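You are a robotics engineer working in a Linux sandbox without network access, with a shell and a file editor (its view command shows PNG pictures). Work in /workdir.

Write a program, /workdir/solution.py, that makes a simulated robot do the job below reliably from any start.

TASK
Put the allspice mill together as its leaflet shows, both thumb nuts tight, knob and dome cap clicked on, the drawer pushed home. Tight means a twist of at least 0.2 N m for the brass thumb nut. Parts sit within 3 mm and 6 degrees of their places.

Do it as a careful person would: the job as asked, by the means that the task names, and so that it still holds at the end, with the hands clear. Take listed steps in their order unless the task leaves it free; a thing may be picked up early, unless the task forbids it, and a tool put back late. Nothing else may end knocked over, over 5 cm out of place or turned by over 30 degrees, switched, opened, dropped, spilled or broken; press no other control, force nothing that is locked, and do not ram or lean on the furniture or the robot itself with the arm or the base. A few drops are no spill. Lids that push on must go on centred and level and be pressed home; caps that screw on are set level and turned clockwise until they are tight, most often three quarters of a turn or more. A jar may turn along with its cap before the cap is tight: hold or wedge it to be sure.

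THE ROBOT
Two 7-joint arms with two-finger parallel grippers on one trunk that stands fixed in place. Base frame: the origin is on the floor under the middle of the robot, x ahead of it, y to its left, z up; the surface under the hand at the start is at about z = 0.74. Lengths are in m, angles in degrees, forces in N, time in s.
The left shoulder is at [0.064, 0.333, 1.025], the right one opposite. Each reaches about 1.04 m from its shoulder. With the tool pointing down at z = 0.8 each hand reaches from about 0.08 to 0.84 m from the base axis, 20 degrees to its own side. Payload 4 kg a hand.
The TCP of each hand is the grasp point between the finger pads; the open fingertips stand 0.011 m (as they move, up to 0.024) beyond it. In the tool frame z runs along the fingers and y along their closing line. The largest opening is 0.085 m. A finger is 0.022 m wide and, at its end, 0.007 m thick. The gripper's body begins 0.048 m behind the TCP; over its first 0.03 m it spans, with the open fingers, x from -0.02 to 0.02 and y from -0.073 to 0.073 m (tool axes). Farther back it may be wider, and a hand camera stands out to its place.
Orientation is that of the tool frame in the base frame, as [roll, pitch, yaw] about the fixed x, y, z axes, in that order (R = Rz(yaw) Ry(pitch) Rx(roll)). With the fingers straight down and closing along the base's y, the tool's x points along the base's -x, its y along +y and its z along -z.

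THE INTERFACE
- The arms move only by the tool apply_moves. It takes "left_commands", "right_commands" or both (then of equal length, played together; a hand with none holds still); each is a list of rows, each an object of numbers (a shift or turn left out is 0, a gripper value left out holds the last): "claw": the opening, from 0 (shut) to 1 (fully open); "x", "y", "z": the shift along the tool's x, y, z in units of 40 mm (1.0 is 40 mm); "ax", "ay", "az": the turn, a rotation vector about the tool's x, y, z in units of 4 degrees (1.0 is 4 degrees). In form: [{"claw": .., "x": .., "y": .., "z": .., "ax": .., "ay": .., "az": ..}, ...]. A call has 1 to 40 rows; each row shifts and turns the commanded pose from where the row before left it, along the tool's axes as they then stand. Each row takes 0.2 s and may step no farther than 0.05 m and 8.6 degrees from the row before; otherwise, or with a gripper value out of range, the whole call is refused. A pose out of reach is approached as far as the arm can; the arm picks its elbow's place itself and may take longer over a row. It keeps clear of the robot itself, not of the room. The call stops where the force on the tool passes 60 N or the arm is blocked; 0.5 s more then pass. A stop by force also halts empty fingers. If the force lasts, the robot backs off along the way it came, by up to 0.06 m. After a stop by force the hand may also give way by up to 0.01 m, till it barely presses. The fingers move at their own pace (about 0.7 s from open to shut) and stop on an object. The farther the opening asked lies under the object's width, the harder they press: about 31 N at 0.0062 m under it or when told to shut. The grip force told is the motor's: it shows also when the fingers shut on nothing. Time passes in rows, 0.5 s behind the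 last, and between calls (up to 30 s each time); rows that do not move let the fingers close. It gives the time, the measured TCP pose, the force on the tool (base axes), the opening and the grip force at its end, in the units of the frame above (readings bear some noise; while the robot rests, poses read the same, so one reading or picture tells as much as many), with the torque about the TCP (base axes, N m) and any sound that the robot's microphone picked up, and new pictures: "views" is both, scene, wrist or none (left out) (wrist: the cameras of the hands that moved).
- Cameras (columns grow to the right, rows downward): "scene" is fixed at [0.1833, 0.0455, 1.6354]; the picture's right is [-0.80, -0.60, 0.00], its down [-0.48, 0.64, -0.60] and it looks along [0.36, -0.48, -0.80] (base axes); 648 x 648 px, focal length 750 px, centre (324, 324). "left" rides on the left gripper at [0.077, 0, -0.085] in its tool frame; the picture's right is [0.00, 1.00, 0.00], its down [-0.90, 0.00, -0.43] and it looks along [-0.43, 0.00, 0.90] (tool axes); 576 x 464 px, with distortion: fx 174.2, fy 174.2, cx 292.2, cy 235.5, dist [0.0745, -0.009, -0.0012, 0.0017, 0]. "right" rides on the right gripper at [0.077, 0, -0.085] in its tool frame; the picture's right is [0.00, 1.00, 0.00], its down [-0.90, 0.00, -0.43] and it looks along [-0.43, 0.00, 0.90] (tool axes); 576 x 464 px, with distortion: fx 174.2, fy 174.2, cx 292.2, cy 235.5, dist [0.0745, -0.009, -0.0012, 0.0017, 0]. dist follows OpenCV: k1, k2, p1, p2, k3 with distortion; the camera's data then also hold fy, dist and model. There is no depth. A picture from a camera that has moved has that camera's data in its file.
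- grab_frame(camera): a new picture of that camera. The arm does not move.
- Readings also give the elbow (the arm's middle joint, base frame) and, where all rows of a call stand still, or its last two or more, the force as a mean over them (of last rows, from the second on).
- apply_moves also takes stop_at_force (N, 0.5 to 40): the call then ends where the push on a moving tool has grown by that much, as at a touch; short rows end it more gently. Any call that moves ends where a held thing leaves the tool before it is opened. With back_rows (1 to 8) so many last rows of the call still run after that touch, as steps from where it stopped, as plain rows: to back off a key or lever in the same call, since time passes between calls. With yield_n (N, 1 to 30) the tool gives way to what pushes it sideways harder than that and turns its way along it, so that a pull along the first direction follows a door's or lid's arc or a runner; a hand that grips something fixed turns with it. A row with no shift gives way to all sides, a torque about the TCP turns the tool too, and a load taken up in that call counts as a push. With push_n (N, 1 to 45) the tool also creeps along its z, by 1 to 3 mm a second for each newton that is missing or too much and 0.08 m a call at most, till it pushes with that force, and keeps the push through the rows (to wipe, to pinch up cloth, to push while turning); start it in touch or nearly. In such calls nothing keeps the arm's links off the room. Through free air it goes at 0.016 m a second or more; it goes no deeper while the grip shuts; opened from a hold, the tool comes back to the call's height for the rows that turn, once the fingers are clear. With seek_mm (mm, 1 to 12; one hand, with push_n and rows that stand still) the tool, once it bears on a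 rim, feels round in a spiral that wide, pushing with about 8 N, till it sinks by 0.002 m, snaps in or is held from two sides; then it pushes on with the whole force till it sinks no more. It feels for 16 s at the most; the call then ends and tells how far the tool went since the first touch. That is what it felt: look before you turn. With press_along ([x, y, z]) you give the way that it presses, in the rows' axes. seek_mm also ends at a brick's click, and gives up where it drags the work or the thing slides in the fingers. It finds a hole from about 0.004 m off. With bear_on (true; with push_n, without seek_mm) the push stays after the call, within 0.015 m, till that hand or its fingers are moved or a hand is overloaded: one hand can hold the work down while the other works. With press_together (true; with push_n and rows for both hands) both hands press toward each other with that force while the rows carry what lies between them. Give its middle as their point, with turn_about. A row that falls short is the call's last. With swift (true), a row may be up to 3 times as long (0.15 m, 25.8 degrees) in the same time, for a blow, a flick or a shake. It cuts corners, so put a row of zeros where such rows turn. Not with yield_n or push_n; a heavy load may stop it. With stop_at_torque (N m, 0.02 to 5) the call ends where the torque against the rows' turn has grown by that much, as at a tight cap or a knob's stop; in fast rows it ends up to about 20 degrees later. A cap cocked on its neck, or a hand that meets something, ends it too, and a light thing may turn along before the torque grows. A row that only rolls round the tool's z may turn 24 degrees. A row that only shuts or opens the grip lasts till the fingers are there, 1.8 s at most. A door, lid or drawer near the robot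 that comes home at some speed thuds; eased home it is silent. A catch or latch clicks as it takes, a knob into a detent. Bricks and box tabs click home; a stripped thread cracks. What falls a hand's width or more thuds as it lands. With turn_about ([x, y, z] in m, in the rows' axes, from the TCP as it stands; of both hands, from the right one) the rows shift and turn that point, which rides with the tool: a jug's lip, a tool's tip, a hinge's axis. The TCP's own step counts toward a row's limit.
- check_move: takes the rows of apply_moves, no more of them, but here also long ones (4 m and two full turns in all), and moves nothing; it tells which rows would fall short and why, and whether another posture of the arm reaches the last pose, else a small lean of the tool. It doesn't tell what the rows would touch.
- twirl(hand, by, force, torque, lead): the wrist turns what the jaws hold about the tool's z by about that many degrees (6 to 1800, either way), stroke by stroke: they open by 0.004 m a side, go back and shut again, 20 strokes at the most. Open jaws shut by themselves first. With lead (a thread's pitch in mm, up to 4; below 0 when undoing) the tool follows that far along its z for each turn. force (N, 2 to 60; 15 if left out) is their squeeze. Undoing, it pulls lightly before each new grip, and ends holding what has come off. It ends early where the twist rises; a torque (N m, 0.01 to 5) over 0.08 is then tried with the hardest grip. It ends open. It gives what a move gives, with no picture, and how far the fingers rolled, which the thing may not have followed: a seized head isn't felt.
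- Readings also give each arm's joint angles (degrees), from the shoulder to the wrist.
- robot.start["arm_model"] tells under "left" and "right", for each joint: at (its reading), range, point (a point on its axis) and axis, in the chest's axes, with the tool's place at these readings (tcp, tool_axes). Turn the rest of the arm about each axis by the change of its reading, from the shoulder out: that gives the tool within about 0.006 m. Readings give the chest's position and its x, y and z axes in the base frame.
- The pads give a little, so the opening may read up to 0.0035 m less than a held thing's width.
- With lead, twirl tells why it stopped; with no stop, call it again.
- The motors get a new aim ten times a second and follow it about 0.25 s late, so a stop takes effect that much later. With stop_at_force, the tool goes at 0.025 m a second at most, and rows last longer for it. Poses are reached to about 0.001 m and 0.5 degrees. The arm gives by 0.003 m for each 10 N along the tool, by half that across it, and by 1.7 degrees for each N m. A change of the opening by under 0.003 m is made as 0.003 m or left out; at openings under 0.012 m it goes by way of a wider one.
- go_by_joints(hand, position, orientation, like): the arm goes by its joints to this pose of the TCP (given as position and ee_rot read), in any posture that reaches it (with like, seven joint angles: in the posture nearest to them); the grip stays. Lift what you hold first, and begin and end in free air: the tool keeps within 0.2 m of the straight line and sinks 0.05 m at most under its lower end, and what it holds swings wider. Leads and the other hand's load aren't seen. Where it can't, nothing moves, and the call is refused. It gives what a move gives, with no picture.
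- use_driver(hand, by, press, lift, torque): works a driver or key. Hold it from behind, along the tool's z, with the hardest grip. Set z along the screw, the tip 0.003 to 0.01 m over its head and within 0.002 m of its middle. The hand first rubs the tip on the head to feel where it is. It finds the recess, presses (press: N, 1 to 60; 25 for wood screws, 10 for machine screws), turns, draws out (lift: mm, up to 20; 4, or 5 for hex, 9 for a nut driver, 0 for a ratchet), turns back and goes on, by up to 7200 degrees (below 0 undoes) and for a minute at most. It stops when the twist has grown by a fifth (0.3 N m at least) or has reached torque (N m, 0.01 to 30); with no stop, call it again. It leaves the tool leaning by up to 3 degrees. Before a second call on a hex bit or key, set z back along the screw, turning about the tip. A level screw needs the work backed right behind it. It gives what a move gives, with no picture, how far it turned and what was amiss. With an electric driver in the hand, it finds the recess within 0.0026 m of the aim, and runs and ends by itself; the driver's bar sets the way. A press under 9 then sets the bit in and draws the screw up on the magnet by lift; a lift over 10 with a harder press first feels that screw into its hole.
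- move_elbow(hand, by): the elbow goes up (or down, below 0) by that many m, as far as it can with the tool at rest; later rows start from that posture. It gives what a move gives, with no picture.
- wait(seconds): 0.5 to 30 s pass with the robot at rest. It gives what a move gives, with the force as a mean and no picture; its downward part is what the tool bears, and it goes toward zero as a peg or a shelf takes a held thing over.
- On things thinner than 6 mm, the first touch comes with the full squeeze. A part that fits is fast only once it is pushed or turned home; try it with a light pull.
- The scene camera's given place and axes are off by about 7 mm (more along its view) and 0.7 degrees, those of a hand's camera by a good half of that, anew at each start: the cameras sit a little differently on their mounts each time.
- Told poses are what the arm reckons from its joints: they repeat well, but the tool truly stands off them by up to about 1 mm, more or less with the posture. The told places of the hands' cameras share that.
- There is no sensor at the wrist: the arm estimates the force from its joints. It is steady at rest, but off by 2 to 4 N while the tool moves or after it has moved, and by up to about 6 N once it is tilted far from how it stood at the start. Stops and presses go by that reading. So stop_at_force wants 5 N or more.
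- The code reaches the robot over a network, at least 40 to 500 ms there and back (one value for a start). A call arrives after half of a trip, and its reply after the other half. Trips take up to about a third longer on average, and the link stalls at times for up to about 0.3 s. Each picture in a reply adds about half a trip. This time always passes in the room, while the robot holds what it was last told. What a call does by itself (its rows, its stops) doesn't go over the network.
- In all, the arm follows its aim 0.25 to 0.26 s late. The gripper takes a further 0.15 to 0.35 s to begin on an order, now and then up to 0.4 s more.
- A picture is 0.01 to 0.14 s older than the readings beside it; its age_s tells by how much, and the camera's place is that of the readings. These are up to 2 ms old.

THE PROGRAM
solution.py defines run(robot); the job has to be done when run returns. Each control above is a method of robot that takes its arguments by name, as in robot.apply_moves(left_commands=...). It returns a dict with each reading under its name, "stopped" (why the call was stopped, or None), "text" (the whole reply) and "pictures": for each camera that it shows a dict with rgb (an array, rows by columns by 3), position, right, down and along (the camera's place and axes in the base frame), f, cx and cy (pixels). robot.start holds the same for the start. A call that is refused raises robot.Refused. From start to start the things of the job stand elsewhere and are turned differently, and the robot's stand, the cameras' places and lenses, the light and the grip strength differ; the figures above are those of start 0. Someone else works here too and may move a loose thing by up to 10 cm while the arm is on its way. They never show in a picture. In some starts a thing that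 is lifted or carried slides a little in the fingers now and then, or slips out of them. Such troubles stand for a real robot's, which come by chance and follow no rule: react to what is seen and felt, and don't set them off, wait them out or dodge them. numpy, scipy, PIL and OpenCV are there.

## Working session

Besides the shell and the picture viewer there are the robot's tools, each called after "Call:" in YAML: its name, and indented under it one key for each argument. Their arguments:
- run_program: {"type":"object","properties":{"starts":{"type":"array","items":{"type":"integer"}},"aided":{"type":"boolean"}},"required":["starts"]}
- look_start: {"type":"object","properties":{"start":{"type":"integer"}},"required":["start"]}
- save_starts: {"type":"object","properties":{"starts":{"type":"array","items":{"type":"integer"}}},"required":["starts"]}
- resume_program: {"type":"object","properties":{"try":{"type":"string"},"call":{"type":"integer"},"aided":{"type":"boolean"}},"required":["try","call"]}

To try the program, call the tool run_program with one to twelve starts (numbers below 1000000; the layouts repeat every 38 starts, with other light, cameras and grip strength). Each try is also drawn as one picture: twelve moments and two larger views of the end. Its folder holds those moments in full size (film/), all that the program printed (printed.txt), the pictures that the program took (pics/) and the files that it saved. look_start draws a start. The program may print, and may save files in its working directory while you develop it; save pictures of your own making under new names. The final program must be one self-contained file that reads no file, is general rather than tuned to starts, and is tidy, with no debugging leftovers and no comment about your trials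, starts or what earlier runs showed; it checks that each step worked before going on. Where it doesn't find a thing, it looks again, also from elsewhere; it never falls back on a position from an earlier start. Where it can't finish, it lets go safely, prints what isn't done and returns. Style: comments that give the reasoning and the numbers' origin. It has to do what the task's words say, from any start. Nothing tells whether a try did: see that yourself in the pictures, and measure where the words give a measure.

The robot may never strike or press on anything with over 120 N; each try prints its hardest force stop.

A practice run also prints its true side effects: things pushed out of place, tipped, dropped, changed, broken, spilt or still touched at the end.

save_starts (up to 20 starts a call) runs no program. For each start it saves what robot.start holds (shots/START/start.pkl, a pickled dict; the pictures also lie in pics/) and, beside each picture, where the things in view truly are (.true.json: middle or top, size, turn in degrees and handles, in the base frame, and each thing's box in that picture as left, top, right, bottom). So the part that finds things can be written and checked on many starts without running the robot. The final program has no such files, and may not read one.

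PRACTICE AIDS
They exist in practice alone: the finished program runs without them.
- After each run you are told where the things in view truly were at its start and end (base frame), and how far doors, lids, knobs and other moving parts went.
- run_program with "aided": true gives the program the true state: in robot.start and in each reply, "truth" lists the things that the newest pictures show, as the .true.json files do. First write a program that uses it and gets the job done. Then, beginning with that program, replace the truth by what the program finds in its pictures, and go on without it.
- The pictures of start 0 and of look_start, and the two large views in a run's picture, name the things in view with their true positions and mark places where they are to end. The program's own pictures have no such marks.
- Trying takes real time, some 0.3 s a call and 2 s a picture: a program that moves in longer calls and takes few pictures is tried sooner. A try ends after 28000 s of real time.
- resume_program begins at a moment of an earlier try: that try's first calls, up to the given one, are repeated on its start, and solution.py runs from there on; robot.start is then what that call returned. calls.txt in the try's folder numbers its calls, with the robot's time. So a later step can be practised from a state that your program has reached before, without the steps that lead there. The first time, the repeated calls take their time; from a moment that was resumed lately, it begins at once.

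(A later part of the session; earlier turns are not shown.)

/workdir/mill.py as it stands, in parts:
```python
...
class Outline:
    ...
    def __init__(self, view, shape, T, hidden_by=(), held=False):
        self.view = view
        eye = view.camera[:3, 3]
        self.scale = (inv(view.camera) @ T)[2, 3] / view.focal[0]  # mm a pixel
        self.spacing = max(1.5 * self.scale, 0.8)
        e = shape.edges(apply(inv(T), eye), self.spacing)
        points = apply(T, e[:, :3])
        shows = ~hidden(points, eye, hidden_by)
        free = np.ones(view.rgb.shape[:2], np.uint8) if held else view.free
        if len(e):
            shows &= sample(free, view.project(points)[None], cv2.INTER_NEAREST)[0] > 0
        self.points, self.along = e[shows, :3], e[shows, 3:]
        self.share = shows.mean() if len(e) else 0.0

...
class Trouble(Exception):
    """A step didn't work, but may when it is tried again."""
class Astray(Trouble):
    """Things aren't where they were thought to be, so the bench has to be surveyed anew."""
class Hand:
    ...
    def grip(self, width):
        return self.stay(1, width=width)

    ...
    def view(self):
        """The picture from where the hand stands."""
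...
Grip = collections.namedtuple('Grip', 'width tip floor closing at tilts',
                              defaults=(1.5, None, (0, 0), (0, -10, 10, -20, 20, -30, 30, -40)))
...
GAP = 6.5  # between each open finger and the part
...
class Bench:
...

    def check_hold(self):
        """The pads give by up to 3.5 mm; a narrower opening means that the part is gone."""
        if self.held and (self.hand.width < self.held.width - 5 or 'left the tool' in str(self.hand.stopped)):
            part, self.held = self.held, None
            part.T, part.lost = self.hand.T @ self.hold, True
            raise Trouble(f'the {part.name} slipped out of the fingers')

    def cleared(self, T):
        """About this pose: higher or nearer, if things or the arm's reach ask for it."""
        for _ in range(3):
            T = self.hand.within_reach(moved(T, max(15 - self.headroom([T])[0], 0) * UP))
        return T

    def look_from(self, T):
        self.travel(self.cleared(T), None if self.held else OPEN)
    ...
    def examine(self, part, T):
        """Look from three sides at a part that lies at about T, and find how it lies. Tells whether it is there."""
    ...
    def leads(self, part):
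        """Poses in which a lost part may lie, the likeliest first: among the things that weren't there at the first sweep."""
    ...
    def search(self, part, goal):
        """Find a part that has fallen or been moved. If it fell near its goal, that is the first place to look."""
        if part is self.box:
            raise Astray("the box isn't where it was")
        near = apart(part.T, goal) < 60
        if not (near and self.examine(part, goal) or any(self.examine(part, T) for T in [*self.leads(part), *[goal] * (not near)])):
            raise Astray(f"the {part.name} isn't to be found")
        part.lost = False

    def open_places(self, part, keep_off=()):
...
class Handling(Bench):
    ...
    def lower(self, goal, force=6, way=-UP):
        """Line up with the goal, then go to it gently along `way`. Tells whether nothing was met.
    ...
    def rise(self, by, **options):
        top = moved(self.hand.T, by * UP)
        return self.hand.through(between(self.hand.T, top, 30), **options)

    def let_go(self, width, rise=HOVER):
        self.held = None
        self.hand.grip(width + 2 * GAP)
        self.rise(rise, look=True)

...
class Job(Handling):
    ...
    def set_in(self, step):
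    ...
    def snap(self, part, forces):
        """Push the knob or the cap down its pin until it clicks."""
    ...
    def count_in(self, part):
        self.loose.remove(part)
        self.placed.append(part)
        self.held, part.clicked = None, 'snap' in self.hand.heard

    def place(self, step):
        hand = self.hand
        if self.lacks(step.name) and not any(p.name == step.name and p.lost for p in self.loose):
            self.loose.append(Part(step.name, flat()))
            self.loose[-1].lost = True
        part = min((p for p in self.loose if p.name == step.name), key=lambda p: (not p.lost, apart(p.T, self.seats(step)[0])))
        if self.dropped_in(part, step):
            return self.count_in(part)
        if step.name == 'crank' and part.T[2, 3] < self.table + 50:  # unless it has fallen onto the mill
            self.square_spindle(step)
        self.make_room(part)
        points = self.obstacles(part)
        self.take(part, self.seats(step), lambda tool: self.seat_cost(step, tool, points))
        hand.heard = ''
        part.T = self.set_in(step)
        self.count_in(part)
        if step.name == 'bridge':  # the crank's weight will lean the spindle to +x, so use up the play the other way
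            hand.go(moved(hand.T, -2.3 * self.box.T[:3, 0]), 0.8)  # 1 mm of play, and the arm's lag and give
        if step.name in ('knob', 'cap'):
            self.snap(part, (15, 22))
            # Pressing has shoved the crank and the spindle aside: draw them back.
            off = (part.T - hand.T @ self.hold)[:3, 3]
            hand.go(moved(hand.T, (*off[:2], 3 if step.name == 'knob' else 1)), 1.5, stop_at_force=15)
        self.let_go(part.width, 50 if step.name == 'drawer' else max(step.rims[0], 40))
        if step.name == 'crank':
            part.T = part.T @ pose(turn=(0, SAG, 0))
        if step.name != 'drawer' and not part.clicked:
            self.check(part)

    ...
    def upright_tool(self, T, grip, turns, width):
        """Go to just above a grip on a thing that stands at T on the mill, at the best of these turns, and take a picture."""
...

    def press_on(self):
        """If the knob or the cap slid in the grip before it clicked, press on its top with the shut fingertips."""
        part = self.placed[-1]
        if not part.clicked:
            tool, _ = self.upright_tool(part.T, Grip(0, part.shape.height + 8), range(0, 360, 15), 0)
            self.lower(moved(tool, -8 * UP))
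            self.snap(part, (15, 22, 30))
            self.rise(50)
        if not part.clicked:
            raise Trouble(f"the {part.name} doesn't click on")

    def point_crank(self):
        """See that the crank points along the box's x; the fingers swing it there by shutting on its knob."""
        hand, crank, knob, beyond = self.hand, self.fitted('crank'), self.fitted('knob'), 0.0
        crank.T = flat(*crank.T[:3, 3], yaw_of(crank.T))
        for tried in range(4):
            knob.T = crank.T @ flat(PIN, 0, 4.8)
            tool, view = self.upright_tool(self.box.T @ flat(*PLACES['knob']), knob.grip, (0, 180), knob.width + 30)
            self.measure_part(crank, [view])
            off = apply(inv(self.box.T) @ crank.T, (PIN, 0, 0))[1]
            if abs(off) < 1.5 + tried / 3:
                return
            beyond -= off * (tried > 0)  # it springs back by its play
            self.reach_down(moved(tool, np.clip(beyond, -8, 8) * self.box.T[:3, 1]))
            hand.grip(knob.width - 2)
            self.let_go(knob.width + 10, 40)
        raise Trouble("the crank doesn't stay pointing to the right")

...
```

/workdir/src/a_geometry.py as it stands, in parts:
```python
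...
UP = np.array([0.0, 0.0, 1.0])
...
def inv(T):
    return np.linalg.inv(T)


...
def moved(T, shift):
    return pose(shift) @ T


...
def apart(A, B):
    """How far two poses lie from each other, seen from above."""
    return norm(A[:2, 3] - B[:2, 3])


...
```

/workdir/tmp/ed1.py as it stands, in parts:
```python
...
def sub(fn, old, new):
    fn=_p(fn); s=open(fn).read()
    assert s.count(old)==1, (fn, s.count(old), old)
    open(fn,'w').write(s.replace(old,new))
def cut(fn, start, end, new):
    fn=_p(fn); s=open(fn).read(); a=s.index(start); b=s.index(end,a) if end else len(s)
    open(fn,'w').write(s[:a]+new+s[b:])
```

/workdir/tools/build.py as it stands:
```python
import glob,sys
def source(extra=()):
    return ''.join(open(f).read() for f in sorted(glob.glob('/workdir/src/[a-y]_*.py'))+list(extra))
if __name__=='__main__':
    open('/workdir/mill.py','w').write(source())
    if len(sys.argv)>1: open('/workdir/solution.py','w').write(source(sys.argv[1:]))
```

```bash
cd /workdir; for s in 12 24 78; do echo == $s; n=$(grep -n 'DROP spindle' runs/037_start$s/log.txt | head -1 | cut -d: -f1); sed -n "$((n-3)),$((n+45))p" runs/037_start$s/log.txt | cut -c1-200 | sed -e 's/apply_moves//' -e 's/J \[.*\]//' ; done | head -120
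```

```text
== 12
119 hold spindle 1 kept [-0.6 -0.1  0.4] slid [ 1.5 -0.9 -1.4] gain 0.00 w 7.9 yaw 82 tilt 0 TRUE [ 0.7 -0.5 -0.1] tilt 0 (thought 0)
119 box q 0.71 [-0.18 -0.1 ] 0.04
    #40 120.4  n=1 claw=22 {} -> [ 650.4 -384.2  933.9] [-179.9, 0.6, -97.7] F [1.2, -0.3, 1.0] T [0.06, 0.52, 0.13] w 0.0221 0.1  
120 DROP spindle row 0 from (box frame) [ -0.   0. 100.]
    #41 122.1  n=5  {} -> [ 650.4 -384.2  933.8] [-179.9, 0.6, -97.7] F [1.15, -0.34, 1.09] T [0.08, 0.5, 0.13] w 0.0221 0.1  
    #42 123.4  n=1 claw=0 {} -> [ 650.4 -384.2  933.8] [-179.9, 0.6, -97.8] F [1.16, -0.38, 1.15] T [0.08, 0.51, 0.13] w 0.0053 19.7  
    #43 124.8  n=3  {'stop_at_force': 6} -> [ 650.5 -384.1  933.8] [-179.6, 0.6, -97.7] F [1.2, -0.1, 1.2] T [0.02, 0.64, 0.06] w 0.0053 20.2  stopped in row 
    #44 142.1  n=3  {'push_n': 9, 'seek_mm': 3} -> [ 653.1 -384.8  931.2] [-179.9, 0.8, -98.9] F [0.36, -0.8, 8.19] T [-0.16, 0.3, 0.09] w 0.0053 20.2  the ri
    #45 158.9  n=3  {'push_n': 9, 'seek_mm': 3} -> [ 651.2 -385.   928.4] [-179.7, 0.7, -96.8] F [0.72, -0.47, 8.97] T [0.45, 0.35, 0.34] w 0.0053 20.4  the r
    #46 175.8  n=3  {'push_n': 9, 'seek_mm': 3} -> [ 651.4 -387.   925.9] [-179.7, 0.8, -98.7] F [0.51, -0.01, 8.51] T [-0.13, 0.41, 0.24] w 0.0053 20.0  the 
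176 sink spindle False calls 7 off (box frame) [ 2.1  2.1 35.1] F [1.3 2.9 7.8]
    #47 176.7  n=1  {} -> [ 651.6 -387.   925.9] [-179.5, 0.7, -97.8] F [-0.4, 2.7, 9.3] T [-0.24, 0.23, 0.23] w 0.0053 19.9  
    #48 177.6  n=1  {'views': 'wrist'} -> [ 649.2 -385.1  939.7] [179.8, 0.3, -97.8] F [1.2, -0.7, -0.1] T [0.01, 0.35, 0.34] w 0.0053 20.3  
178 hold spindle 1 kept [-0.4  0.  -0.6] slid [ 2.3  4.6 11.7] gain 0.18 w 5.3 yaw 82 tilt 0 TRUE [-0.7  0.1 34.4] tilt 2 (thought 0) SLID
    #49 179.9  n=7  {'views': 'wrist'} -> [ 618.7 -385.8  965.2] [179.4, 0.5, -97.8] F [0.0, -0.8, -1.1] T [0.11, 0.21, 0.12] w 0.0053 19.9  
180 hold spindle 2 kept [0.2 0.1 0.5] slid [ 0.6  6.  10. ] gain 0.10 w 5.3 yaw 82 tilt 1 TRUE [-2.2 -0.7 34.9] tilt 3 (thought 1) SLID
    #50 182.2  n=7  {} -> [ 649.7 -384.9  945.6] [-180.0, 0.4, -98.1] F [-1.7, 0.3, 8.0] T [0.09, 0.38, 0.29] w 0.0072 21.6  
182 box q 0.73 [-0.06 -0.18] 0.19
    #51 183.5  n=2  {'views': 'wrist'} -> [ 649.2 -387.9  947. ] [179.9, 9.9, -98.0] F [-1.9, -2.4, -0.6] T [0.52, 0.33, 0.3] w 0.0072 21.7  
184 hold spindle 1 kept [ 0.2  0.  -0.2] slid [ 1.3  1.4 -1.3] gain 0.01 w 7.2 yaw 82 tilt 10 TRUE [ 8.5 10.7 33.2] tilt 12 (thought 10) SLID
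184 box q 0.62 [0.48 0.42] -0.23
    #52 185.8  n=2  {'views': 'wrist'} -> [ 651.5 -384.2  946.3] [-179.7, 0.2, -97.9] F [0.1, -0.5, 2.9] T [0.05, 0.1, 0.42] w 0.0053 19.6  
186 hold spindle 1 kept [ 0.   0.  -0.2] slid [1.6 5.6 8.7] gain 0.12 w 5.3 yaw 82 tilt 0 TRUE [15.2  0.8 33.9] tilt 18 (thought 0) SLID
    #53 188.8  n=7  {'views': 'wrist'} -> [ 621.4 -384.   971.7] [-179.7, 0.3, -97.9] F [0.6, 0.5, -0.4] T [-0.01, 0.28, 0.31] w 0.0053 19.4  
189 hold spindle 2 kept [ 0.3  0.  -0.3] slid [3.  2.2 3.7] gain 0.05 w 5.3 yaw 82 tilt 0 TRUE [15.4 -0.3 33.3] tilt 17 (thought 0) SLID
    #54 191.2  n=7  {} -> [ 651.  -384.4  946.3] [-179.9, 0.2, -97.9] F [0.9, -1.5, -0.1] T [0.28, 0.37, 0.28] w 0.0053 19.4  
191 box q 0.66 [-0.2  -0.21] 0.13
    #55 192.2  n=1  {} -> [ 653.7 -381.1  944.5] [-179.3, 0.0, -97.8] F [1.8, 0.4, 12.1] T [0.43, 0.56, 0.25] w 0.0056 20.5  
    #56 193.8  n=6  {'stop_at_force': 6} -> [ 648.6 -383.9  931. ] [179.5, -0.4, -97.9] F [1.3, -1.9, -0.9] T [0.49, 0.56, 0.23] w 0.0053 20.3  stopped in row
    #57 195.4  n=3  {'stop_at_force': 6} -> [ 648.2 -384.8  931.2] [179.5, -0.3, -97.9] F [1.4, -0.6, -0.5] T [0.36, 0.57, 0.24] w 0.0053 20.2  stopped in row
    #58 212.7  n=3  {'push_n': 9, 'seek_mm': 4} -> [ 645.4 -386.1  931.1] [180.0, -0.3, -96.1] F [0.82, 1.85, 7.63] T [0.54, 0.27, 0.28] w 0.0056 20.2  the ri
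213 sink spindle False calls 4 off (box frame) [ 3.9 -4.8 40.2] F [ 1.4 -1.   6.4]
    #59 213.6  n=1  {} -> [ 646.1 -383.3  930.1] [-179.8, -0.1, -96.1] F [0.1, 1.7, 14.0] T [0.54, 0.06, 0.33] w 0.0056 20.6  
    #60 214.5  n=1  {'views': 'wrist'} -> [ 648.8 -385.4  937.3] [179.3, -0.3, -98.2] F [0.7, -1.4, -1.1] T [0.24, 0.17, 0.36] w 0.0056 20.8  
214 hold spindle 1 kept [0.8 0.1 0.3] slid [ 0.3  6.  11. ] gain 0.06 w 5.6 yaw 82 tilt -0 TRUE [15.6  0.7 32.1] tilt 19 (thought 1) SLID
    #61 216.8  n=7  {'views': 'wrist'} -> [ 618.3 -386.5  962.1] [179.4, -0.2, -98.1] F [0.8, 0.5, -1.1] T [-0.13, 0.16, 0.06] w 0.0056 20.3  
217 hold spindle 2 kept [ 0.4  0.1 -0.1] slid [ 0.6  5.6 10.9] gain 0.03 w 5.6 yaw 82 tilt -0 TRUE [15.5  0.4 31.8] tilt 19 (thought 1) SLID
    #62 219.2  n=7  {} -> [ 648.5 -385.7  936.5] [179.3, -0.1, -98.2] F [0.1, -1.3, -1.2] T [0.39, 0.2, 0.1] w 0.0056 20.8  
219 box q 0.68 [-0.29 -0.42] -0.03
    #63 220.1  n=1  {} -> [ 650.7 -384.4  934.4] [179.8, -0.3, -98.2] F [1.1, -1.2, -0.1] T [0.3, 0.31, 0.09] w 0.0056 20.3  
    #64 221.8  n=4  {'stop_at_force': 6} -> [ 650.7 -383.   930.6] [179.9, 0.3, -97.7] F [2.6, -1.5, 1.3] T [0.32, 0.44, 0.21] w 0.0056 20.0  stopped in row 4
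    #65 223.6  n=3  {'stop_at_force': 6} -> [ 651.  -382.7  930.6] [179.8, 0.2, -97.7] F [2.5, -1.6, 1.2] T [0.29, 0.48, 0.24] w 0.0056 20.0  stopped in row 3
    #66 240.9  n=3  {'push_n': 9, 'seek_mm': 5} -> [ 646.9 -386.9  930.6] [-179.6, 0.4, -96.6] F [1.31, 1.89, 8.28] T [0.16, 0.27, 0.29] w 0.0056 20.2  the ri
241 sink spindle False calls 4 off (box frame) [ 3.3 -2.4 39.6] F [2.9 1.1 6.9]
    #67 241.8  n=1  {} -> [ 648.1 -385.5  929.4] [-179.4, 0.5, -96.5] F [2.4, 3.0, 12.6] T [0.28, 0.3, 0.28] w 0.0056 20.5  
242 TROUBLE the spindle doesn't go into its place
    #68 245.5  n=15  {'views': 'wrist'} -> [ 696.6 -209.7  883.6] [179.6, -0.2, -105.2] F [0.4, -0.9, -0.4] T [0.11, 0.28, 0.28] w 0.0056 20.4  
246 hold spindle 1 kept [-0.5 -0.   0.6] slid [0.4 6.8 6. ] gain 0.03 w 5.6 yaw 75 tilt -0 TRUE [ 49.1   0.6 -12.6] tilt 92 (thought 1) SLID
    #69 246.7  n=1  {} -> [ 697.4 -209.4  857.6] [179.4, 0.7, -105.6] F [0.7, -0.4, -0.2] T [0.13, 0.21, 0.18] w 0.0056 19.9  
== 24
114 box q 0.71 [0.35 0.32] -0.01
    #40 115.5  n=1  {} -> [ 436.9 -235.8  934.6] [179.8, -9.7, 38.6] F [0.8, -2.5, 0.2] T [0.31, 0.19, 0.22] w 0.008 29.1  
    #41 116.8  n=3 claw=22 {} -> [ 437.  -236.9  925.9] [179.8, -9.6, 38.5] F [0.2, -1.5, 0.2] T [0.06, 0.07, 0.21] w 0.022 0.1  
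117 DROP spindle row 0 from (box frame) [-0. -1. 91.]
    #42 118.5  n=5  {} -> [ 437.1 -236.9  926.3] [179.8, -9.7, 38.5] F [0.21, -1.49, 0.19] T [0.06, 0.07, 0.2] w 0.022 0.1  
    #43 119.9  n=1 claw=0 {} -> [ 437.2 -236.7  926.7] [179.8, -9.6, 38.5] F [-0.23, -1.52, 1.64] T [0.01, 0.07, 0.13] w 0.0053 27.1  
    #44 136.9  n=3  {'push_n': 9, 'seek_mm': 3} -> [ 439.8 -236.   926.4] [179.8, -9.6, 38.6] F [-0.42, -0.8, 8.41] T [0.08, 0.23, 0.05] w 0.0053 26.9  the ri
137 sink spindle False calls 5 off (box frame) [ 2.6 -1.6 34.5] F [-0.9 -0.7  9. ]
    #45 137.7  n=1  {} -> [ 439.8 -236.1  926.4] [179.8, -9.7, 38.6] F [-0.8, -1.2, 8.8] T [0.13, 0.26, 0.07] w 0.0053 27.6  
    #46 138.6  n=1  {'views': 'wrist'} -> [ 436.1 -237.1  944.2] [179.9, -9.5, 38.5] F [-1.0, -1.1, -0.5] T [0.13, -0.17, -0.02] w 0.0053 27.0  
139 hold spindle 1 kept [ 0.1 -0.  -0.8] slid [3.6 7.8 5.4] gain 0.20 w 5.3 yaw 218 tilt -10 TRUE [-5.6  0.5 33.5] tilt 0 (thought 1) SLID
    #47 140.6  n=6  {'views': 'wrist'} -> [ 405.4 -237.8  968.2] [-180.0, -9.4, 38.4] F [-0.8, -1.9, -0.2] T [0.3, -0.03, 0.16] w 0.0053 26.9  
141 hold spindle 2 kept [ 0.1 -0.1 -0.8] slid [4.4 8.2 4.8] gain 0.17 w 5.3 yaw 218 tilt -9 TRUE [-5.3 -0.1 33.5] tilt 0 (thought 1) SLID
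    #48 142.7  n=6  {} -> [ 436.8 -237.2  944.7] [-180.0, -9.5, 38.4] F [0.4, -0.8, -0.4] T [0.06, 0.12, 0.18] w 0.0053 26.8  
143 box q 0.76 [-0.17 -0.41] 0.01
    #49 143.6  n=1  {} -> [ 433.9 -239.6  942.9] [179.6, -5.7, 38.6] F [0.1, -0.8, -0.6] T [0.24, 0.0, 0.23] w 0.0053 26.9  
    #50 145.2  n=4  {'stop_at_force': 6} -> [ 434.5 -238.6  937.3] [179.3, -5.2, 38.6] F [-0.7, -0.2, 0.2] T [0.1, -0.11, 0.09] w 0.0053 27.2  stopped in row 
    #51 146.6  n=2  {'stop_at_force': 6} -> [ 434.2 -238.7  937.3] [179.3, -5.2, 38.6] F [0.6, -0.5, 0.6] T [0.11, 0.09, 0.13] w 0.0053 26.8  stopped in row 2
    #52 163.8  n=3  {'push_n': 9, 'seek_mm': 4} -> [ 435.4 -238.7  937. ] [179.4, -5.6, 39.1] F [-0.19, -0.43, 7.56] T [0.02, 0.1, 0.06] w 0.0053 27.1  the ri
164 sink spindle False calls 4 off (box frame) [ 2.1 -1.  37.1] F [-0.5 -1.2  7.3]
    #53 164.6  n=1  {} -> [ 436.1 -239.   937.1] [179.3, -5.5, 38.8] F [-0.9, -0.4, 13.6] T [0.01, 0.12, 0.06] w 0.0053 26.5  
    #54 165.6  n=1  {'views': 'wrist'} -> [ 432.  -240.   949.5] [179.7, -5.2, 38.3] F [0.1, -1.4, -0.6] T [0.12, 0.11, -0.08] w 0.0053 26.9  
166 hold spindle 1 kept [ 0.6  0.  -0. ] slid [-1.1 18.  11.6] gain 0.07 w 5.3 yaw 218 tilt -5 TRUE [-0.4  0.4 34.5] tilt 2 (thought 5) SLID
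    #55 167.7  n=7  {'views': 'wrist'} -> [ 401.9 -240.5  974.1] [180.0, -5.0, 38.2] F [0.9, -1.0, 0.5] T [-0.03, 0.1, 0.17] w 0.0053 26.6  
168 hold spindle 2 kept [ 0.3 -0.  -0.6] slid [-2.  19.1 12.2] gain 0.11 w 5.3 yaw 218 tilt -5 TRUE [ 0.3  0.5 34.2] tilt 2 (thought 5) SLID
    #56 170.0  n=7  {} -> [ 432.1 -240.6  949.4] [179.6, -5.3, 38.3] F [-0.6, -0.3, 0.0] T [-0.07, -0.06, 0.01] w 0.0053 27.2  
170 box q 0.71 [-0.02  0.27] -0.00
    #57 171.8  n=5  {'views': 'wrist'} -> [ 441.5 -232.5  966.6] [179.9, 2.1, 38.6] F [-0.3, -1.9, -0.8] T [0.05, -0.08, -0.03] w 0.0053 27.2  
172 hold spindle 1 kept [-0.2 -0.  -0.9] slid [ 2.4 10.9 -2.7] gain 0.08 w 5.3 yaw 219 tilt 2 TRUE [-0.7  0.3 34.3] tilt 5 (thought 12) SLID
    #58 173.8  n=6  {'views': 'wrist'} -> [ 411.8 -232.3  992.1] [179.9, 2.1, 38.6] F [1.1, -1.6, -1.1] T [0.18, 0.16, 0.02] w 0.0053 27.0  
174 hold spindle 2 kept [-0.3 -0.1 -1. ] slid [ 4.8  8.2 -2.6] gain 0.09 w 5.3 yaw 219 tilt 2 TRUE [ 0.3  0.1 34.7] tilt 5 (thought 12) SLID
    #59 175.8  n=6  {} -> [ 441.7 -232.7  966.1] [179.7, 2.0, 38.5] F [-0.6, -0.7, 0.0] T [0.12, -0.22, 0.02] w 0.0053 27.1  
176 box q 0.74 [-0.07  0.1 ] -0.08
    #60 177.8  n=6  {'views': 'wrist'} -> [ 430.4 -240.5  954.7] [179.7, -12.6, 38.3] F [0.0, -2.0, 0.6] T [0.26, 0.02, 0.02] w 0.0053 26.8  
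178 hold spindle 1 kept [ 0.  -0.  -0.8] slid [3.8 8.4 3.2] gain 0.16 w 5.3 yaw 218 tilt -13 TRUE [-0.8  0.2 34.1] tilt 9 (thought 3) SLID
    #61 179.8  n=6  {'views': 'wrist'} -> [ 400.8 -241.   979.9] [-180.0, -12.5, 38.3] F [-0.1, 0.1, 0.6] T [-0.09, 0.04, -0.08] w 0.0053 27.2  
180 hold spindle 2 kept [-0.1 -0.1 -1. ] slid [5.5 7.3 2.3] gain 0.13 w 5.3 yaw 218 tilt -13 TRUE [ 0.   0.6 34.5] tilt 9 (thought 2) SLID
    #62 181.9  n=6  {} -> [ 429.9 -240.3  955.1] [179.6, -12.7, 38.4] F [-0.7, 0.1, 0.0] T [0.04, -0.06, -0.04] w 0.0053 26.7  
182 box q 0.77 [ 0.26 -0.  ] 0.06
    #63 182.8  n=1  {} -> [ 432.8 -240.4  941.9] [179.3, -7.8, 38.5] F [0.6, -0.8, 0.4] T [0.16, 0.19, 0.1] w 0.0053 27.1  
    #64 184.4  n=4  {'stop_at_force': 6} -> [ 432.  -240.1  936.8] [179.9, -7.9, 38.4] F [-0.1, -0.9, 1.0] T [0.1, 0.02, 0.11] w 0.0053 27.0  stopped in row 4
    #65 185.9  n=3  {'stop_at_force': 6} -> [ 432.  -240.1  936.4] [180.0, -7.9, 38.4] F [0.1, -1.3, 0.0] T [0.15, 0.06, 0.11] w 0.0053 27.0  stopped in row 3
    #66 203.7  n=3  {'push_n': 9, 'seek_mm': 5} -> [ 429.7 -236.6  926.7] [179.5, -8.1, 38.8] F [0.02, -0.37, 7.41] T [-0.15, -0.1, 0.07] w 0.0055 27.3  the r
    #67 220.5  n=3  {'push_n': 9, 'seek_mm': 5} -> [ 432.  -231.7  926.6] [179.4, -8.2, 38.8] F [0.81, -1.49, 7.8] T [-0.28, -0.11, 0.09] w 0.0055 27.1  the r
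220 sink spindle False calls 5 off (box frame) [ 5.7  6.2 28.1] F [ 0.6 -2.1  8.4]
    #68 221.3  n=1  {} -> [ 430.5 -231.9  928.1] [179.3, -8.0, 38.7] F [1.1, -1.9, -2.4] T [-0.2, -0.35, -0.02] w 0.0055 27.8  
221 TROUBLE the spindle doesn't go into its place
    #69 226.4  n=22  {'views': 'wrist'} -> [ 760.  -252.9  897.3] [-179.7, -7.7, 45.0] F [0.7, -1.0, -0.3] T [0.01, 0.09, 0.0] w 0.0053 26.9  
226 hold spindle 1 kept [ 0.1 -0.  -0.7] slid [-1.4 10.  11.5] gain 0.14 w 5.3 yaw 225 tilt -8 TRUE [-2.9  0.5 34. ] tilt 0 (thought 2) SLID
== 78
130 box q 0.68 [ 0.34 -0.2 ] 0.05
    #42 130.7  n=1  {} -> [ 651.8 -371.1  935. ] [179.8, 0.3, -112.1] F [0.5, 0.5, -0.9] T [-0.01, 0.1, -0.07] w 0.0079 27.0  
    #43 131.9  n=3 claw=22 {} -> [ 651.8 -371.2  928.3] [179.7, 0.3, -112.1] F [1.1, 0.4, 0.3] T [-0.13, 0.27, 0.03] w 0.022 0.0  
132 DROP spindle row 0 from (box frame) [ 0. -0. 94.]
    #44 133.6  n=5  {} -> [ 651.7 -371.3  928.4] [179.7, 0.3, -112.1] F [0.97, 0.41, 0.39] T [-0.13, 0.26, 0.0] w 0.022 0.1  
    #45 135.0  n=1 claw=0 {} -> [ 651.7 -371.3  928.4] [179.7, 0.3, -112.1] F [0.94, 0.42, 0.41] T [-0.14, 0.24, 0.0] w 0.0052 24.8  
    #46 136.1  n=2  {'stop_at_force': 6} -> [ 652.  -371.4  928.4] [179.8, 0.3, -112.1] F [0.2, 0.5, 5.0] T [-0.13, 0.29, 0.02] w 0.0052 24.8  
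    #47 137.4  n=7  {'stop_at_force': 6} -> [ 652.4 -370.8  927.9] [-179.9, 0.3, -112.1] F [0.8, 0.0, 0.3] T [-0.06, 0.14, 0.02] w 0.0052 25.0  stopped in row
    #48 154.7  n=3  {'push_n': 9, 'seek_mm': 3} -> [ 653.  -373.4  925.6] [-179.9, 0.3, -112.3] F [0.48, 0.56, 7.76] T [-0.13, 0.14, -0.22] w 0.0052 24.6  the
    #49 171.5  n=3  {'push_n': 9, 'seek_mm': 3} -> [ 652.8 -376.3  925.7] [179.9, 0.8, -112.9] F [-0.28, 1.32, 7.2] T [-0.05, 0.3, -0.22] w 0.0056 24.9  the r
172 sink spindle False calls 8 off (box frame) [ 4.9  0.6 34.1] F [-0.3  2.1  6.7]
    #50 172.4  n=1  {} -> [ 653.  -375.8  925.6] [179.9, 0.4, -112.4] F [-0.7, 2.1, 7.2] T [-0.05, 0.34, -0.22] w 0.0056 25.0  
    #51 173.3  n=1  {'views': 'wrist'} -> [ 651.1 -371.6  941.3] [179.8, 0.3, -111.9] F [-0.3, 0.8, -2.3] T [-0.15, 0.02, -0.24] w 0.0052 24.9  
173 hold spindle 1 kept [-0.4 -0.  -0.1] slid [ 3.6  2.3 12.2] gain 0.15 w 5.2 yaw 68 tilt 0 TRUE [-1.9  0.8 34. ] tilt 1 (thought 0) SLID
    #52 175.6  n=7  {'views': 'wrist'} -> [ 620.6 -372.3  966.3] [179.8, 0.2, -111.9] F [0.8, 1.2, -0.8] T [-0.16, 0.19, -0.07] w 0.0052 25.2  
176 hold spindle 2 kept [ 0.1 -0.  -0.8] slid [ 6.4 -1.6 10.4] gain 0.13 w 5.2 yaw 68 tilt 0 TRUE [-4.1  0.1 35. ] tilt 3 (thought 0) SLID
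    #53 177.8  n=7  {} -> [ 650.6 -371.3  945.6] [179.4, 0.2, -111.8] F [-2.4, 2.3, 5.7] T [-0.26, 0.21, -0.13] w 0.0072 26.9  
178 box q 0.75 [-0.68 -0.52] -0.00
    #54 179.1  n=2  {'views': 'wrist'} -> [ 652.4 -368.1  945.4] [-179.6, 10.6, -112.1] F [-1.6, 0.3, 2.7] T [0.08, 0.27, -0.07] w 0.0072 26.7  
```

```bash
cd /workdir; cat tmp/ed1.py; grep -h "hold spindle" runs/03[57]*/log.txt runs/033*/log.txt runs/029*/log.txt 2>/dev/null | grep -o " w [0-9.]*" | sort | uniq -c; for s in 19 64; do echo == $s; grep -v '^    #' runs/037_start$s/log.txt | sed -n '/DROP spindle/,/Traceback/p' | cut -c1-220; done
```

```text
def _p(fn): return fn if '/' in fn else f'/workdir/src/{fn}.py'
def sub(fn, old, new):
    fn=_p(fn); s=open(fn).read()
    assert s.count(old)==1, (fn, s.count(old), old)
    open(fn,'w').write(s.replace(old,new))
def cut(fn, start, end, new):
    fn=_p(fn); s=open(fn).read(); a=s.index(start); b=s.index(end,a) if end else len(s)
    open(fn,'w').write(s[:a]+new+s[b:])
      3  w 5.2
     14  w 5.3
      5  w 5.6
      1  w 5.8
      2  w 7.2
     11  w 7.9
      5  w 8.0
      5  w 8.1
== 19
116 DROP spindle row 6 from (box frame) [-69. -56. 103.]
120 TROUBLE the spindle slipped out of the fingers
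120 STATE at call 41 placed 1
120 dropped_in spindle False lost True [([-42.0, -97.0, 8.0], 95)]
169   locate spindle 20  25.7 [ 654. -204.] [740. 756. 808.] merit 0.37 mid [ 648.1 -203.3  746.6] lean 96 axis -175 yaw -169 cpu 22.0
169   locate spindle 20  25.7 [ 626. -312.] [740. 808.] merit 0.00 mid [ 626.  -312.   799.1] lean 0 axis 0 yaw 0 cpu 11.7
169   locate spindle 20  25.7 [212. -96.] [740.] merit 0.00 mid [212.  -96.  799.1] lean 0 axis 0 yaw 0 cpu 6.1
169   locate spindle 20  25.7 [ 670. -215.] [740. 756. 808.] merit 0.36 mid [ 648.1 -203.3  746.6] lean 96 axis -175 yaw -167 cpu 20.4
169   locate spindle 20  25.7 [ 564. -215.] [740. 808.] merit 0.17 mid [ 588.8 -207.5  758.8] lean 82 axis 3 yaw -177 cpu 14.4
213   locate spindle 3  24 [ 648. -203.] [740. 756. 808.] merit 0.34 mid [ 652.6 -203.4  748.3] lean 98 axis -175 yaw -178 cpu 24.6
213 examine spindle True rest 1 truth [ 649. -203.  748.] foot 725 yaw -80.0 tilt 95
213 searched spindle True truth [ 649. -203.  748.] foot 725 yaw -80.0 tilt 95 in box frame [([-42.0, -97.0, 8.0], 95)]
213 plan spindle {} cost 22.5 pick [ 606. -207.  765.] [ 5. 15.] put [ 613. -319.  900.] [-147.  -83.] cpu 0.2
213 plan spindle {'turning': False} cost 14.7 pick [ 606. -207.  765.] [-175.  -10.] put [ 542. -164.  767.] [-161.  -10.] cpu 1.0
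263   locate spindle 3  24 [ 653. -203.] [740. 756. 808.] merit 0.43 mid [ 648.2 -203.2  747.8] lean 96 axis -175 yaw -148 cpu 114.8
263 examine spindle True rest 1 truth [ 649. -203.  748.] foot 725 yaw -80.0 tilt 95
263 TROUBLE the spindle wasn't gripped
263 STATE at call 72 placed 1
263 plan spindle {} cost 8.4 pick [ 600. -207.  766.] [ 5. 15.] put [ 611. -296.  903.] [153. -81.] cpu 0.2
263 plan spindle {'turning': False} cost 5.4 pick [ 606. -207.  765.] [-175.    0.] put [ 541. -186.  766.] [-163.    0.] cpu 1.0
320   locate spindle 3  24 [ 648. -203.] [740. 756. 808.] merit 0.32 mid [ 670.6 -202.1  756.1] lean 101 axis -178 yaw 145 cpu 26.7
Traceback (most recent call last):
== 64
110 DROP spindle row 11 from (box frame) [ -0.  -0. 136.]
112 TROUBLE the spindle slipped out of the fingers
112 STATE at call 41 placed 1
123 part spindle 3 q 0.05 [ 0.  0. 57.  0.  0.  0.] truth [ 588. -311.  748.] foot 728 yaw -80.0 tilt 95 box yaw -86.7
123 dropped_in spindle False lost True [([-78.0, -54.0, 8.0], 95)]
133   locate spindle 3  56 [ 647. -385.] [740. 808. 797.] merit 0.22 mid [ 676.7 -366.7  834.6] lean 111 axis -90 yaw -89 cpu 45.6
133 examine spindle False rest 0 truth [ 588. -311.  748.] foot 728 yaw -80.0 tilt 95
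206   locate spindle 20  25.7 [ 618. -302.] [740. 756. 808.] merit 0.23 mid [ 597.2 -302.2  758.7] lean 105 axis -162 yaw -158 cpu 21.7
206   locate spindle 20  25.7 [642.  28.] [740.] merit 0.00 mid [642.  28. 799.] lean 0 axis 0 yaw 0 cpu 6.5
206   locate spindle 20  25.7 [ 184. -314.] [740.] merit 0.00 mid [ 184. -314.  799.] lean 0 axis 0 yaw 0 cpu 6.7
206   locate spindle 20  25.7 [494. 112.] [740.] merit 0.00 mid [494. 112. 799.] lean 0 axis 0 yaw 0 cpu 6.2
206   locate spindle 20  25.7 [ 736. -388.] [740. 808.] merit 0.00 mid [ 736. -388.  799.] lean 0 axis 0 yaw 0 cpu 14.9
206   locate spindle 20  25.7 [ 639. -293.] [740. 756. 808.] merit 0.21 mid [ 615.8 -296.2  765.5] lean 113 axis -160 yaw -165 cpu 21.9
206   locate spindle 20  25.7 [ 647. -383.] [740. 808.] merit 0.00 mid [ 646.8 -383.4  799. ] lean 0 axis 0 yaw 0 cpu 9.9
248 searched spindle False truth [ 588. -311.  748.] foot 728 yaw -80.0 tilt 95 in box frame [([-78.0, -54.0, 8.0], 95)]
Traceback (most recent call last):
```

```bash
cd /workdir; grep -v '^    #' runs/037_start24/log.txt | sed -n '/the spindle doesn.t go/,$p' | cut -c1-220 | head -60; cat tools/rp.py
```

```text
221 TROUBLE the spindle doesn't go into its place
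226 hold spindle 1 kept [ 0.1 -0.  -0.7] slid [-1.4 10.  11.5] gain 0.14 w 5.3 yaw 225 tilt -8 TRUE [-2.9  0.5 34. ] tilt 0 (thought 2) SLID
229 hold spindle 2 kept [ 0.2 -0.  -0.8] slid [ 0.1 14.3  8.3] gain 0.16 w 5.3 yaw 225 tilt -8 TRUE [-3.5  0.4 34.1] tilt 0 (thought 2) SLID
250 sink spindle False calls 3 off (box frame) [ 5.5 -2.8 37.6] F [0.1 0.9 8. ]
253 STATE at call 76 placed 1
253 grip spindle [ 0.  0. 95.] [-135.  -10.] 8 room 13.0
256 spot spindle False merit -0.24 moved [0. 0.] 0.0 tool yaw 225 tilt -10 truth [ 806. -207.  757.] foot 726 yaw -42.0 tilt 104
268   locate spindle 3  24 [ 765. -249.] [740. 756.] merit 0.27 mid [ 780.3 -227.5  767.6] lean 111 axis 38 yaw 38 cpu 15.1
268   locate spindle 3  24 [ 780. -228.] [740. 756.] merit 0.49 mid [ 806.6 -206.8  755.5] lean 105 axis 41 yaw 70 cpu 14.5
268 examine spindle True rest 1 truth [ 806. -207.  757.] foot 726 yaw -42.0 tilt 104
268 plan spindle {} cost 906.0 pick [ 802. -211.  773.] [-139.   25.] put [ 426. -226.  846.] [135. -80.] cpu 0.1
268 plan spindle {'turning': False} cost 15.4 pick [ 795. -217.  774.] [-139.  -10.] put [ 599. -320.  776.] [-178.  -10.] cpu 0.8
323   locate spindle 3  24 [ 807. -207.] [740. 756.] merit 0.47 mid [ 806.3 -206.6  755.8] lean 105 axis 41 yaw 73 cpu 15.0
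323 examine spindle True rest 1 truth [ 806. -207.  757.] foot 726 yaw -42.0 tilt 104
323 TROUBLE the spindle wasn't gripped
323 STATE at call 89 placed 1
323 plan spindle {} cost 744.2 pick [ 801. -211.  774.] [-139.   20.] put [ 426. -226.  844.] [135. -85.] cpu 0.2
323 plan spindle {'turning': False} cost 14.0 pick [ 794. -218.  774.] [41. 15.] put [ 630. -319.  776.] [-178.   15.] cpu 0.9
362   locate spindle 3  24 [ 806. -207.] [740. 756.] merit 0.48 mid [ 806.4 -206.7  756.1] lean 105 axis 41 yaw 71 cpu 14.9
362 examine spindle True rest 1 truth [ 806. -207.  757.] foot 726 yaw -42.0 tilt 104
362 TROUBLE the spindle wasn't gripped
362 STATE at call 98 placed 1
362 plan spindle {} cost 755.9 pick [ 801. -211.  774.] [-139.   20.] put [ 426. -226.  844.] [135. -85.] cpu 0.1
362 plan spindle {'turning': False} cost 17.3 pick [ 795. -217.  775.] [-139.  -10.] put [ 598. -320.  776.] [-178.  -10.] cpu 0.8
402   locate spindle 3  24 [ 806. -207.] [740. 756.] merit 0.48 mid [ 806.5 -206.6  755.8] lean 105 axis 41 yaw 69 cpu 16.2
402 examine spindle True rest 1 truth [ 806. -207.  757.] foot 726 yaw -42.0 tilt 104
402 TROUBLE the spindle wasn't gripped
402 STATE at call 107 placed 1
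402 plan spindle {} cost 746.4 pick [ 801. -211.  774.] [-139.   20.] put [ 426. -226.  844.] [135. -85.] cpu 0.2
402 plan spindle {'turning': False} cost 16.4 pick [ 794. -218.  774.] [41. 15.] put [ 630. -319.  776.] [-178.   15.] cpu 1.1
442   locate spindle 3  24 [ 807. -207.] [740. 756.] merit 0.49 mid [ 806.7 -206.7  756.3] lean 105 axis 41 yaw 71 cpu 14.8
442 examine spindle True rest 1 truth [ 806. -207.  757.] foot 726 yaw -42.0 tilt 104
442 TROUBLE the spindle wasn't gripped
442 STATE at call 116 placed 1
442 plan spindle {} cost 758.9 pick [ 801. -211.  774.] [-139.   20.] put [ 426. -226.  844.] [135. -85.] cpu 0.2
442 plan spindle {'turning': False} cost 19.3 pick [ 794. -218.  775.] [-139.  -15.] put [ 597. -320.  776.] [-178.  -15.] cpu 0.9
482   locate spindle 3  24 [ 807. -207.] [740. 756.] merit 0.46 mid [ 806.4 -206.7  755.8] lean 105 axis 41 yaw 71 cpu 17.3
482 examine spindle True rest 1 truth [ 806. -207.  757.] foot 726 yaw -42.0 tilt 104
482 TROUBLE the spindle wasn't gripped
546 mount [-2.38 -0.69  2.44 -0.07 -0.34  0.15] table 739.8 bias [-0.31 -0.59  0.04] cpu 148
546 13 box 436,-237,38; burr 436,-237,38; ring 408,-453,0; cap 665,-558,0; knob 755,-518,0; nut 670,-431,0; nut 798,-701,0; bridge 710,-214,90; drawer 563,-466,76; bush 921,-167,0; crank 616,-686,90; hopper 638,-141,0; s
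546 STATE at call 145 placed 1
546 plan spindle {} cost 935.8 pick [ 802. -211.  773.] [-139.   25.] put [ 425. -226.  846.] [134. -80.] cpu 0.1
546 plan spindle {'turning': False} cost 19.3 pick [ 794. -218.  774.] [41. 15.] put [ 630. -345.  776.] [179.  15.] cpu 0.9
580   locate spindle 3  24 [ 806. -207.] [740. 756.] merit 0.45 mid [ 806.5 -206.5  756.3] lean 105 axis 41 yaw 72 cpu 16.7
580 examine spindle True rest 1 truth [ 806. -207.  757.] foot 726 yaw -42.0 tilt 104
580 TROUBLE the spindle wasn't gripped
580 STATE at call 154 placed 1
580 plan spindle {} cost 790.2 pick [ 801. -211.  774.] [-139.   20.] put [ 425. -226.  844.] [134. -85.] cpu 0.2
580 plan spindle {'turning': False} cost 21.2 pick [ 790. -221.  772.] [-139.  -35.] put [ 592. -344.  773.] [179. -35.] cpu 1.0
623   locate spindle 3  24 [ 807. -207.] [740. 756.] merit 0.46 mid [ 806.6 -206.5  756.1] lean 105 axis 41 yaw 65 cpu 17.9
623 examine spindle True rest 1 truth [ 806. -207.  756.] foot 726 yaw -42.0 tilt 104
623 TROUBLE the spindle wasn't gripped
623 STATE at call 163 placed 1
623 plan spindle {} cost 781.0 pick [ 801. -211.  774.] [-139.   20.] put [ 425. -226.  844.] [134. -85.] cpu 0.2
623 plan spindle {'turning': False} cost 22.6 pick [ 794. -217.  774.] [41. 15.] put [ 630. -344.  775.] [179.  15.] cpu 1.0
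664   locate spindle 3  24 [ 807. -207.] [740. 756.] merit 0.47 mid [ 806.7 -206.7  756.4] lean 105 axis 41 yaw 72 cpu 14.1
664 examine spindle True rest 1 truth [ 806. -207.  757.] foot 726 yaw -42.0 tilt 104
664 TROUBLE the spindle wasn't gripped
664 STATE at call 172 placed 1
# replay the pictures of an unaided run
import sys,glob,json,pickle,os; sys.path.insert(0,'/workdir')
from mill import *
import mill
np.set_printoptions(precision=2,suppress=True,linewidth=200)
def numbers(f): return sorted(int(p.split('/')[-1].split('_')[0]) for p in glob.glob(f'/workdir/runs/{f}/pics/*_right.png'))
def load(f,n,width=85,mount=TOLD_MOUNT):
    p=f'/workdir/runs/{f}/pics/{n:03d}_right'; j=json.load(open(p+'.json')); j['rgb']=cv2.imread(p+'.png')[...,::-1].copy(); return View(j,width,mount)
class R:
    class Refused(Exception): pass
    start=pickle.load(open('/workdir/shots/8/start.pkl','rb'))
def job(f):
    j=Job(R()); ns=iter(numbers(f)[1:]); j.look_from=lambda T:load(f,next(ns),85,j.hand.mount); j.survey(); return j
def put(j,count):
    for step in STEPS[len(j.placed):count]:
        p=next(p for p in j.loose if p.name==step.name); j.loose.remove(p); j.placed.append(p); p.T=j.box.T@flat(*step.place)
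def lie(name,T): return f"mid {apply(T,SHAPES[name].middle).round(1)} lean {lean_of(T):.0f}"
NAMES={'walnut mill box':'box','ring burr':'burr','burr spindle':'spindle','copper hopper':'hopper','iron bridge':'bridge','brass bush':'bush','red grind ring':'ring','steel crank':'crank','catch drawer':'drawer','brass thumb nut':'nut','black dome cap':'cap','walnut crank knob':'knob'}
def unpack(d):
    v=View.__new__(View); v.__dict__.update(d); v.rgb=cv2.imdecode(v.rgb,1); return v
def records(pattern,tag):
    for fn in sorted(glob.glob(f'/workdir/runs/{pattern}/views.pkl')):
        with open(fn,'rb') as h:
            while True:
                try: d=pickle.load(h)
                except Exception: break
                if d['tag']==tag: d['run']=fn.split('/')[-2]; yield d
def truth_near(d,name,place):
    c=[t for t in d['truth'] if NAMES.get(t['name'])==name]
    return min(c,key=lambda t:norm(np.array(t['centre'][:2])*1000-place[:2]))
def crop(v,point,shapes=(),mm=60,size=212,tag=''):
    c=v.project(np.array(point,float)); s=size/(mm*v.focal[0]/norm(v.camera[:3,3]-point)); M=np.array([[s,0,size/2-c[0]*s],[0,s,size/2-c[1]*s]])
    im=cv2.warpAffine(v.rgb[...,::-1].copy(),M,(size,size),flags=cv2.INTER_CUBIC); im=(255*(im/255.)**0.7).astype(np.uint8)
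    for (shape,T),col in zip(shapes,((0,255,0),(255,0,255))):
        o=Outline(v,shape,T)
        if len(o.points):
            for p in o.draw(T)[0]@M[:,:2].T+M[:,2]: cv2.circle(im,(int(p[0]*4),int(p[1]*4)),3,col,-1,cv2.LINE_AA,2)
    cv2.putText(im,tag,(3,12),0,0.4,(255,255,255),1,cv2.LINE_AA); return im
def sheet(ims,cols,fn='/workdir/tmp/m.png'):
    ims=list(ims)
    while len(ims)%cols: ims.append(ims[0]*0)
    cv2.imwrite(fn,np.vstack([np.hstack(ims[i:i+cols]) for i in range(0,len(ims),cols)]))
```

```bash
cd /workdir; cat > tmp/e40.py <<'EOF'
exec(open('tmp/ed1.py').read())
sub('d_fit',"self.scale = (inv(view.camera) @ T)[2, 3] / view.focal[0]  # mm a pixel",
    "self.scale = max((inv(view.camera) @ T)[2, 3], 70) / view.focal[0]  # mm a pixel, at least as at the fingers")
cut('i_bench','    def check_hold(self):','    def cleared(self, T):','''    def check_hold(self):
        """The pads give by up to 3.5 mm; a narrower opening means that the part is gone.

        The upright spindle may also have slid down until the pads are on its top, which is under 6 mm thick."""
        part, hand = self.held, self.hand
        if not part:
            return
        least = 6.5 if part.name == 'spindle' and not part.rest else part.width - 5
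        if hand.width < least or 'left the tool' in str(hand.stopped):
            self.held, part.T, part.lost = None, hand.T @ self.hold, True
            hand.grip(part.width + GAP)
            raise Trouble(f'the {part.name} slipped out of the fingers')

''')
sub('i_bench','''        near = apart(part.T, goal) < 60
        if not (near and self.examine(part, goal) or any(self.examine(part, T) for T in [*self.leads(part), *[goal] * (not near)])):
            raise Astray(f"the {part.name} isn't to be found")
''','''        near = apart(part.T, goal) < 60
        if not (near and self.examine(part, goal)):
            if not any(self.examine(part, T) for T in self.leads(part) + [goal] * (not near)):
                raise Astray(f"the {part.name} isn't to be found")
''')
sub('k_job',"        self.held, part.clicked = None, 'snap' in self.hand.heard\n","        self.held = None\n")
sub('k_job',"""        part.T = self.set_in(step)
        self.count_in(part)
""","""        part.T = self.set_in(step)
        part.clicked = 'snap' in hand.heard
        self.count_in(part)
""")
cut('k_job','    def press_on(self):','    def point_crank(self):','''    def press_on(self):
        """If the knob or the cap left the grip before it clicked, press on its top with the shut fingertips.

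        It may have clicked under the empty fingers since. That doesn't spare the pressing, but no second click is due."""
        part = self.placed[-1]
        if part.clicked:
            return
        tool, _ = self.upright_tool(part.T, Grip(0, part.shape.height + 8), range(0, 360, 15), 0)
        self.lower(moved(tool, -8 * UP))
        earlier = 'snap' in self.hand.heard
        self.snap(part, (15, 22, 30))
        self.rise(50)
        if not (part.clicked or earlier):
            raise Trouble(f"the {part.name} doesn't click on")
        part.clicked = True

''')
EOF
python3 tmp/e40.py; python3 tools/build.py; grep -n "check_hold" src/*; grep -n "Outline(" src/* | cut -c1-160; grep -n "STATE at call" runs/037_start5/log.txt | tail -4; grep -n "STATE at call" runs/037_start16/log.txt | tail -4; grep  "STATE at call" runs/037_start19/log.txt runs/037_start64/log.txt runs/037_start24/log.txt | head -14
```

```text
src/i_bench.py:64:            self.check_hold()
src/i_bench.py:71:    def check_hold(self):
src/j_handling.py:156:            self.check_hold()
src/j_handling.py:181:            self.check_hold()
src/k_job.py:266:            self.check_hold()
src/d_fit.py:136:    sights = [(view.rgb, 0.3, lambda x, o=Outline(view, SHAPES['box'], B): o.draw(box_at(x), mount_of(x)))
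src/e_search.py:77:    outlines = (Outline(views[i], shape, T, hidden_by) for m, i in ranked if m > 0.4 * ranked[0][0])
src/g_recognise.py:168:        uv, normals = with_normals(*Outline(view, shape, T, [k for k in known if k[1] is not T]).draw(T))
src/j_handling.py:203:            return [Outline(view.but(tool=flat(), field=view.field), part.shape, T, fingers, held=True) for view in views]
src/k_job.py:139:        return [Outline(view, part.shape, change @ part.T, others + [(shape, view.tool @ T) for shape, T in held])
422:747 STATE at call 297 placed 9
446:785 STATE at call 312 placed 10
464:804 STATE at call 321 placed 10
481:825 STATE at call 330 placed 11
482:1066 STATE at call 345 placed 10
500:1093 STATE at call 354 placed 10
510:1108 STATE at call 358 placed 11
522:1129 STATE at call 365 placed 11
runs/037_start19/log.txt:67 STATE at call 24 placed 0
runs/037_start19/log.txt:103 STATE at call 34 placed 1
runs/037_start19/log.txt:120 STATE at call 41 placed 1
runs/037_start19/log.txt:263 STATE at call 72 placed 1
runs/037_start64/log.txt:62 STATE at call 24 placed 0
runs/037_start64/log.txt:97 STATE at call 34 placed 1
runs/037_start64/log.txt:112 STATE at call 41 placed 1
runs/037_start24/log.txt:62 STATE at call 24 placed 0
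runs/037_start24/log.txt:99 STATE at call 34 placed 1
runs/037_start24/log.txt:253 STATE at call 76 placed 1
runs/037_start24/log.txt:323 STATE at call 89 placed 1
runs/037_start24/log.txt:362 STATE at call 98 placed 1
runs/037_start24/log.txt:402 STATE at call 107 placed 1
runs/037_start24/log.txt:442 STATE at call 116 placed 1Traceback (most recent call last):
  File "/workdir/tmp/e40.py", line 2, in <module>
    sub('d_fit',"self.scale = (inv(view.camera) @ T)[2, 3] / view.focal[0]  # mm a pixel",
    ~~~^^^^^^^^^^^^^^^^^^^^^^^^^^^^^^^^^^^^^^^^^^^^^^^^^^^^^^^^^^^^^^^^^^^^^^^^^^^^^^^^^^^
        "self.scale = max((inv(view.camera) @ T)[2, 3], 70) / view.focal[0]  # mm a pixel, at least as at the fingers")
        ^^^^^^^^^^^^^^^^^^^^^^^^^^^^^^^^^^^^^^^^^^^^^^^^^^^^^^^^^^^^^^^^^^^^^^^^^^^^^^^^^^^^^^^^^^^^^^^^^^^^^^^^^^^^^^^
  File "<string>", line 4, in sub
AssertionError: ('/workdir/src/d_fit.py', 0, 'self.scale = (inv(view.camera) @ T)[2, 3] / view.focal[0]  # mm a pixel')
```

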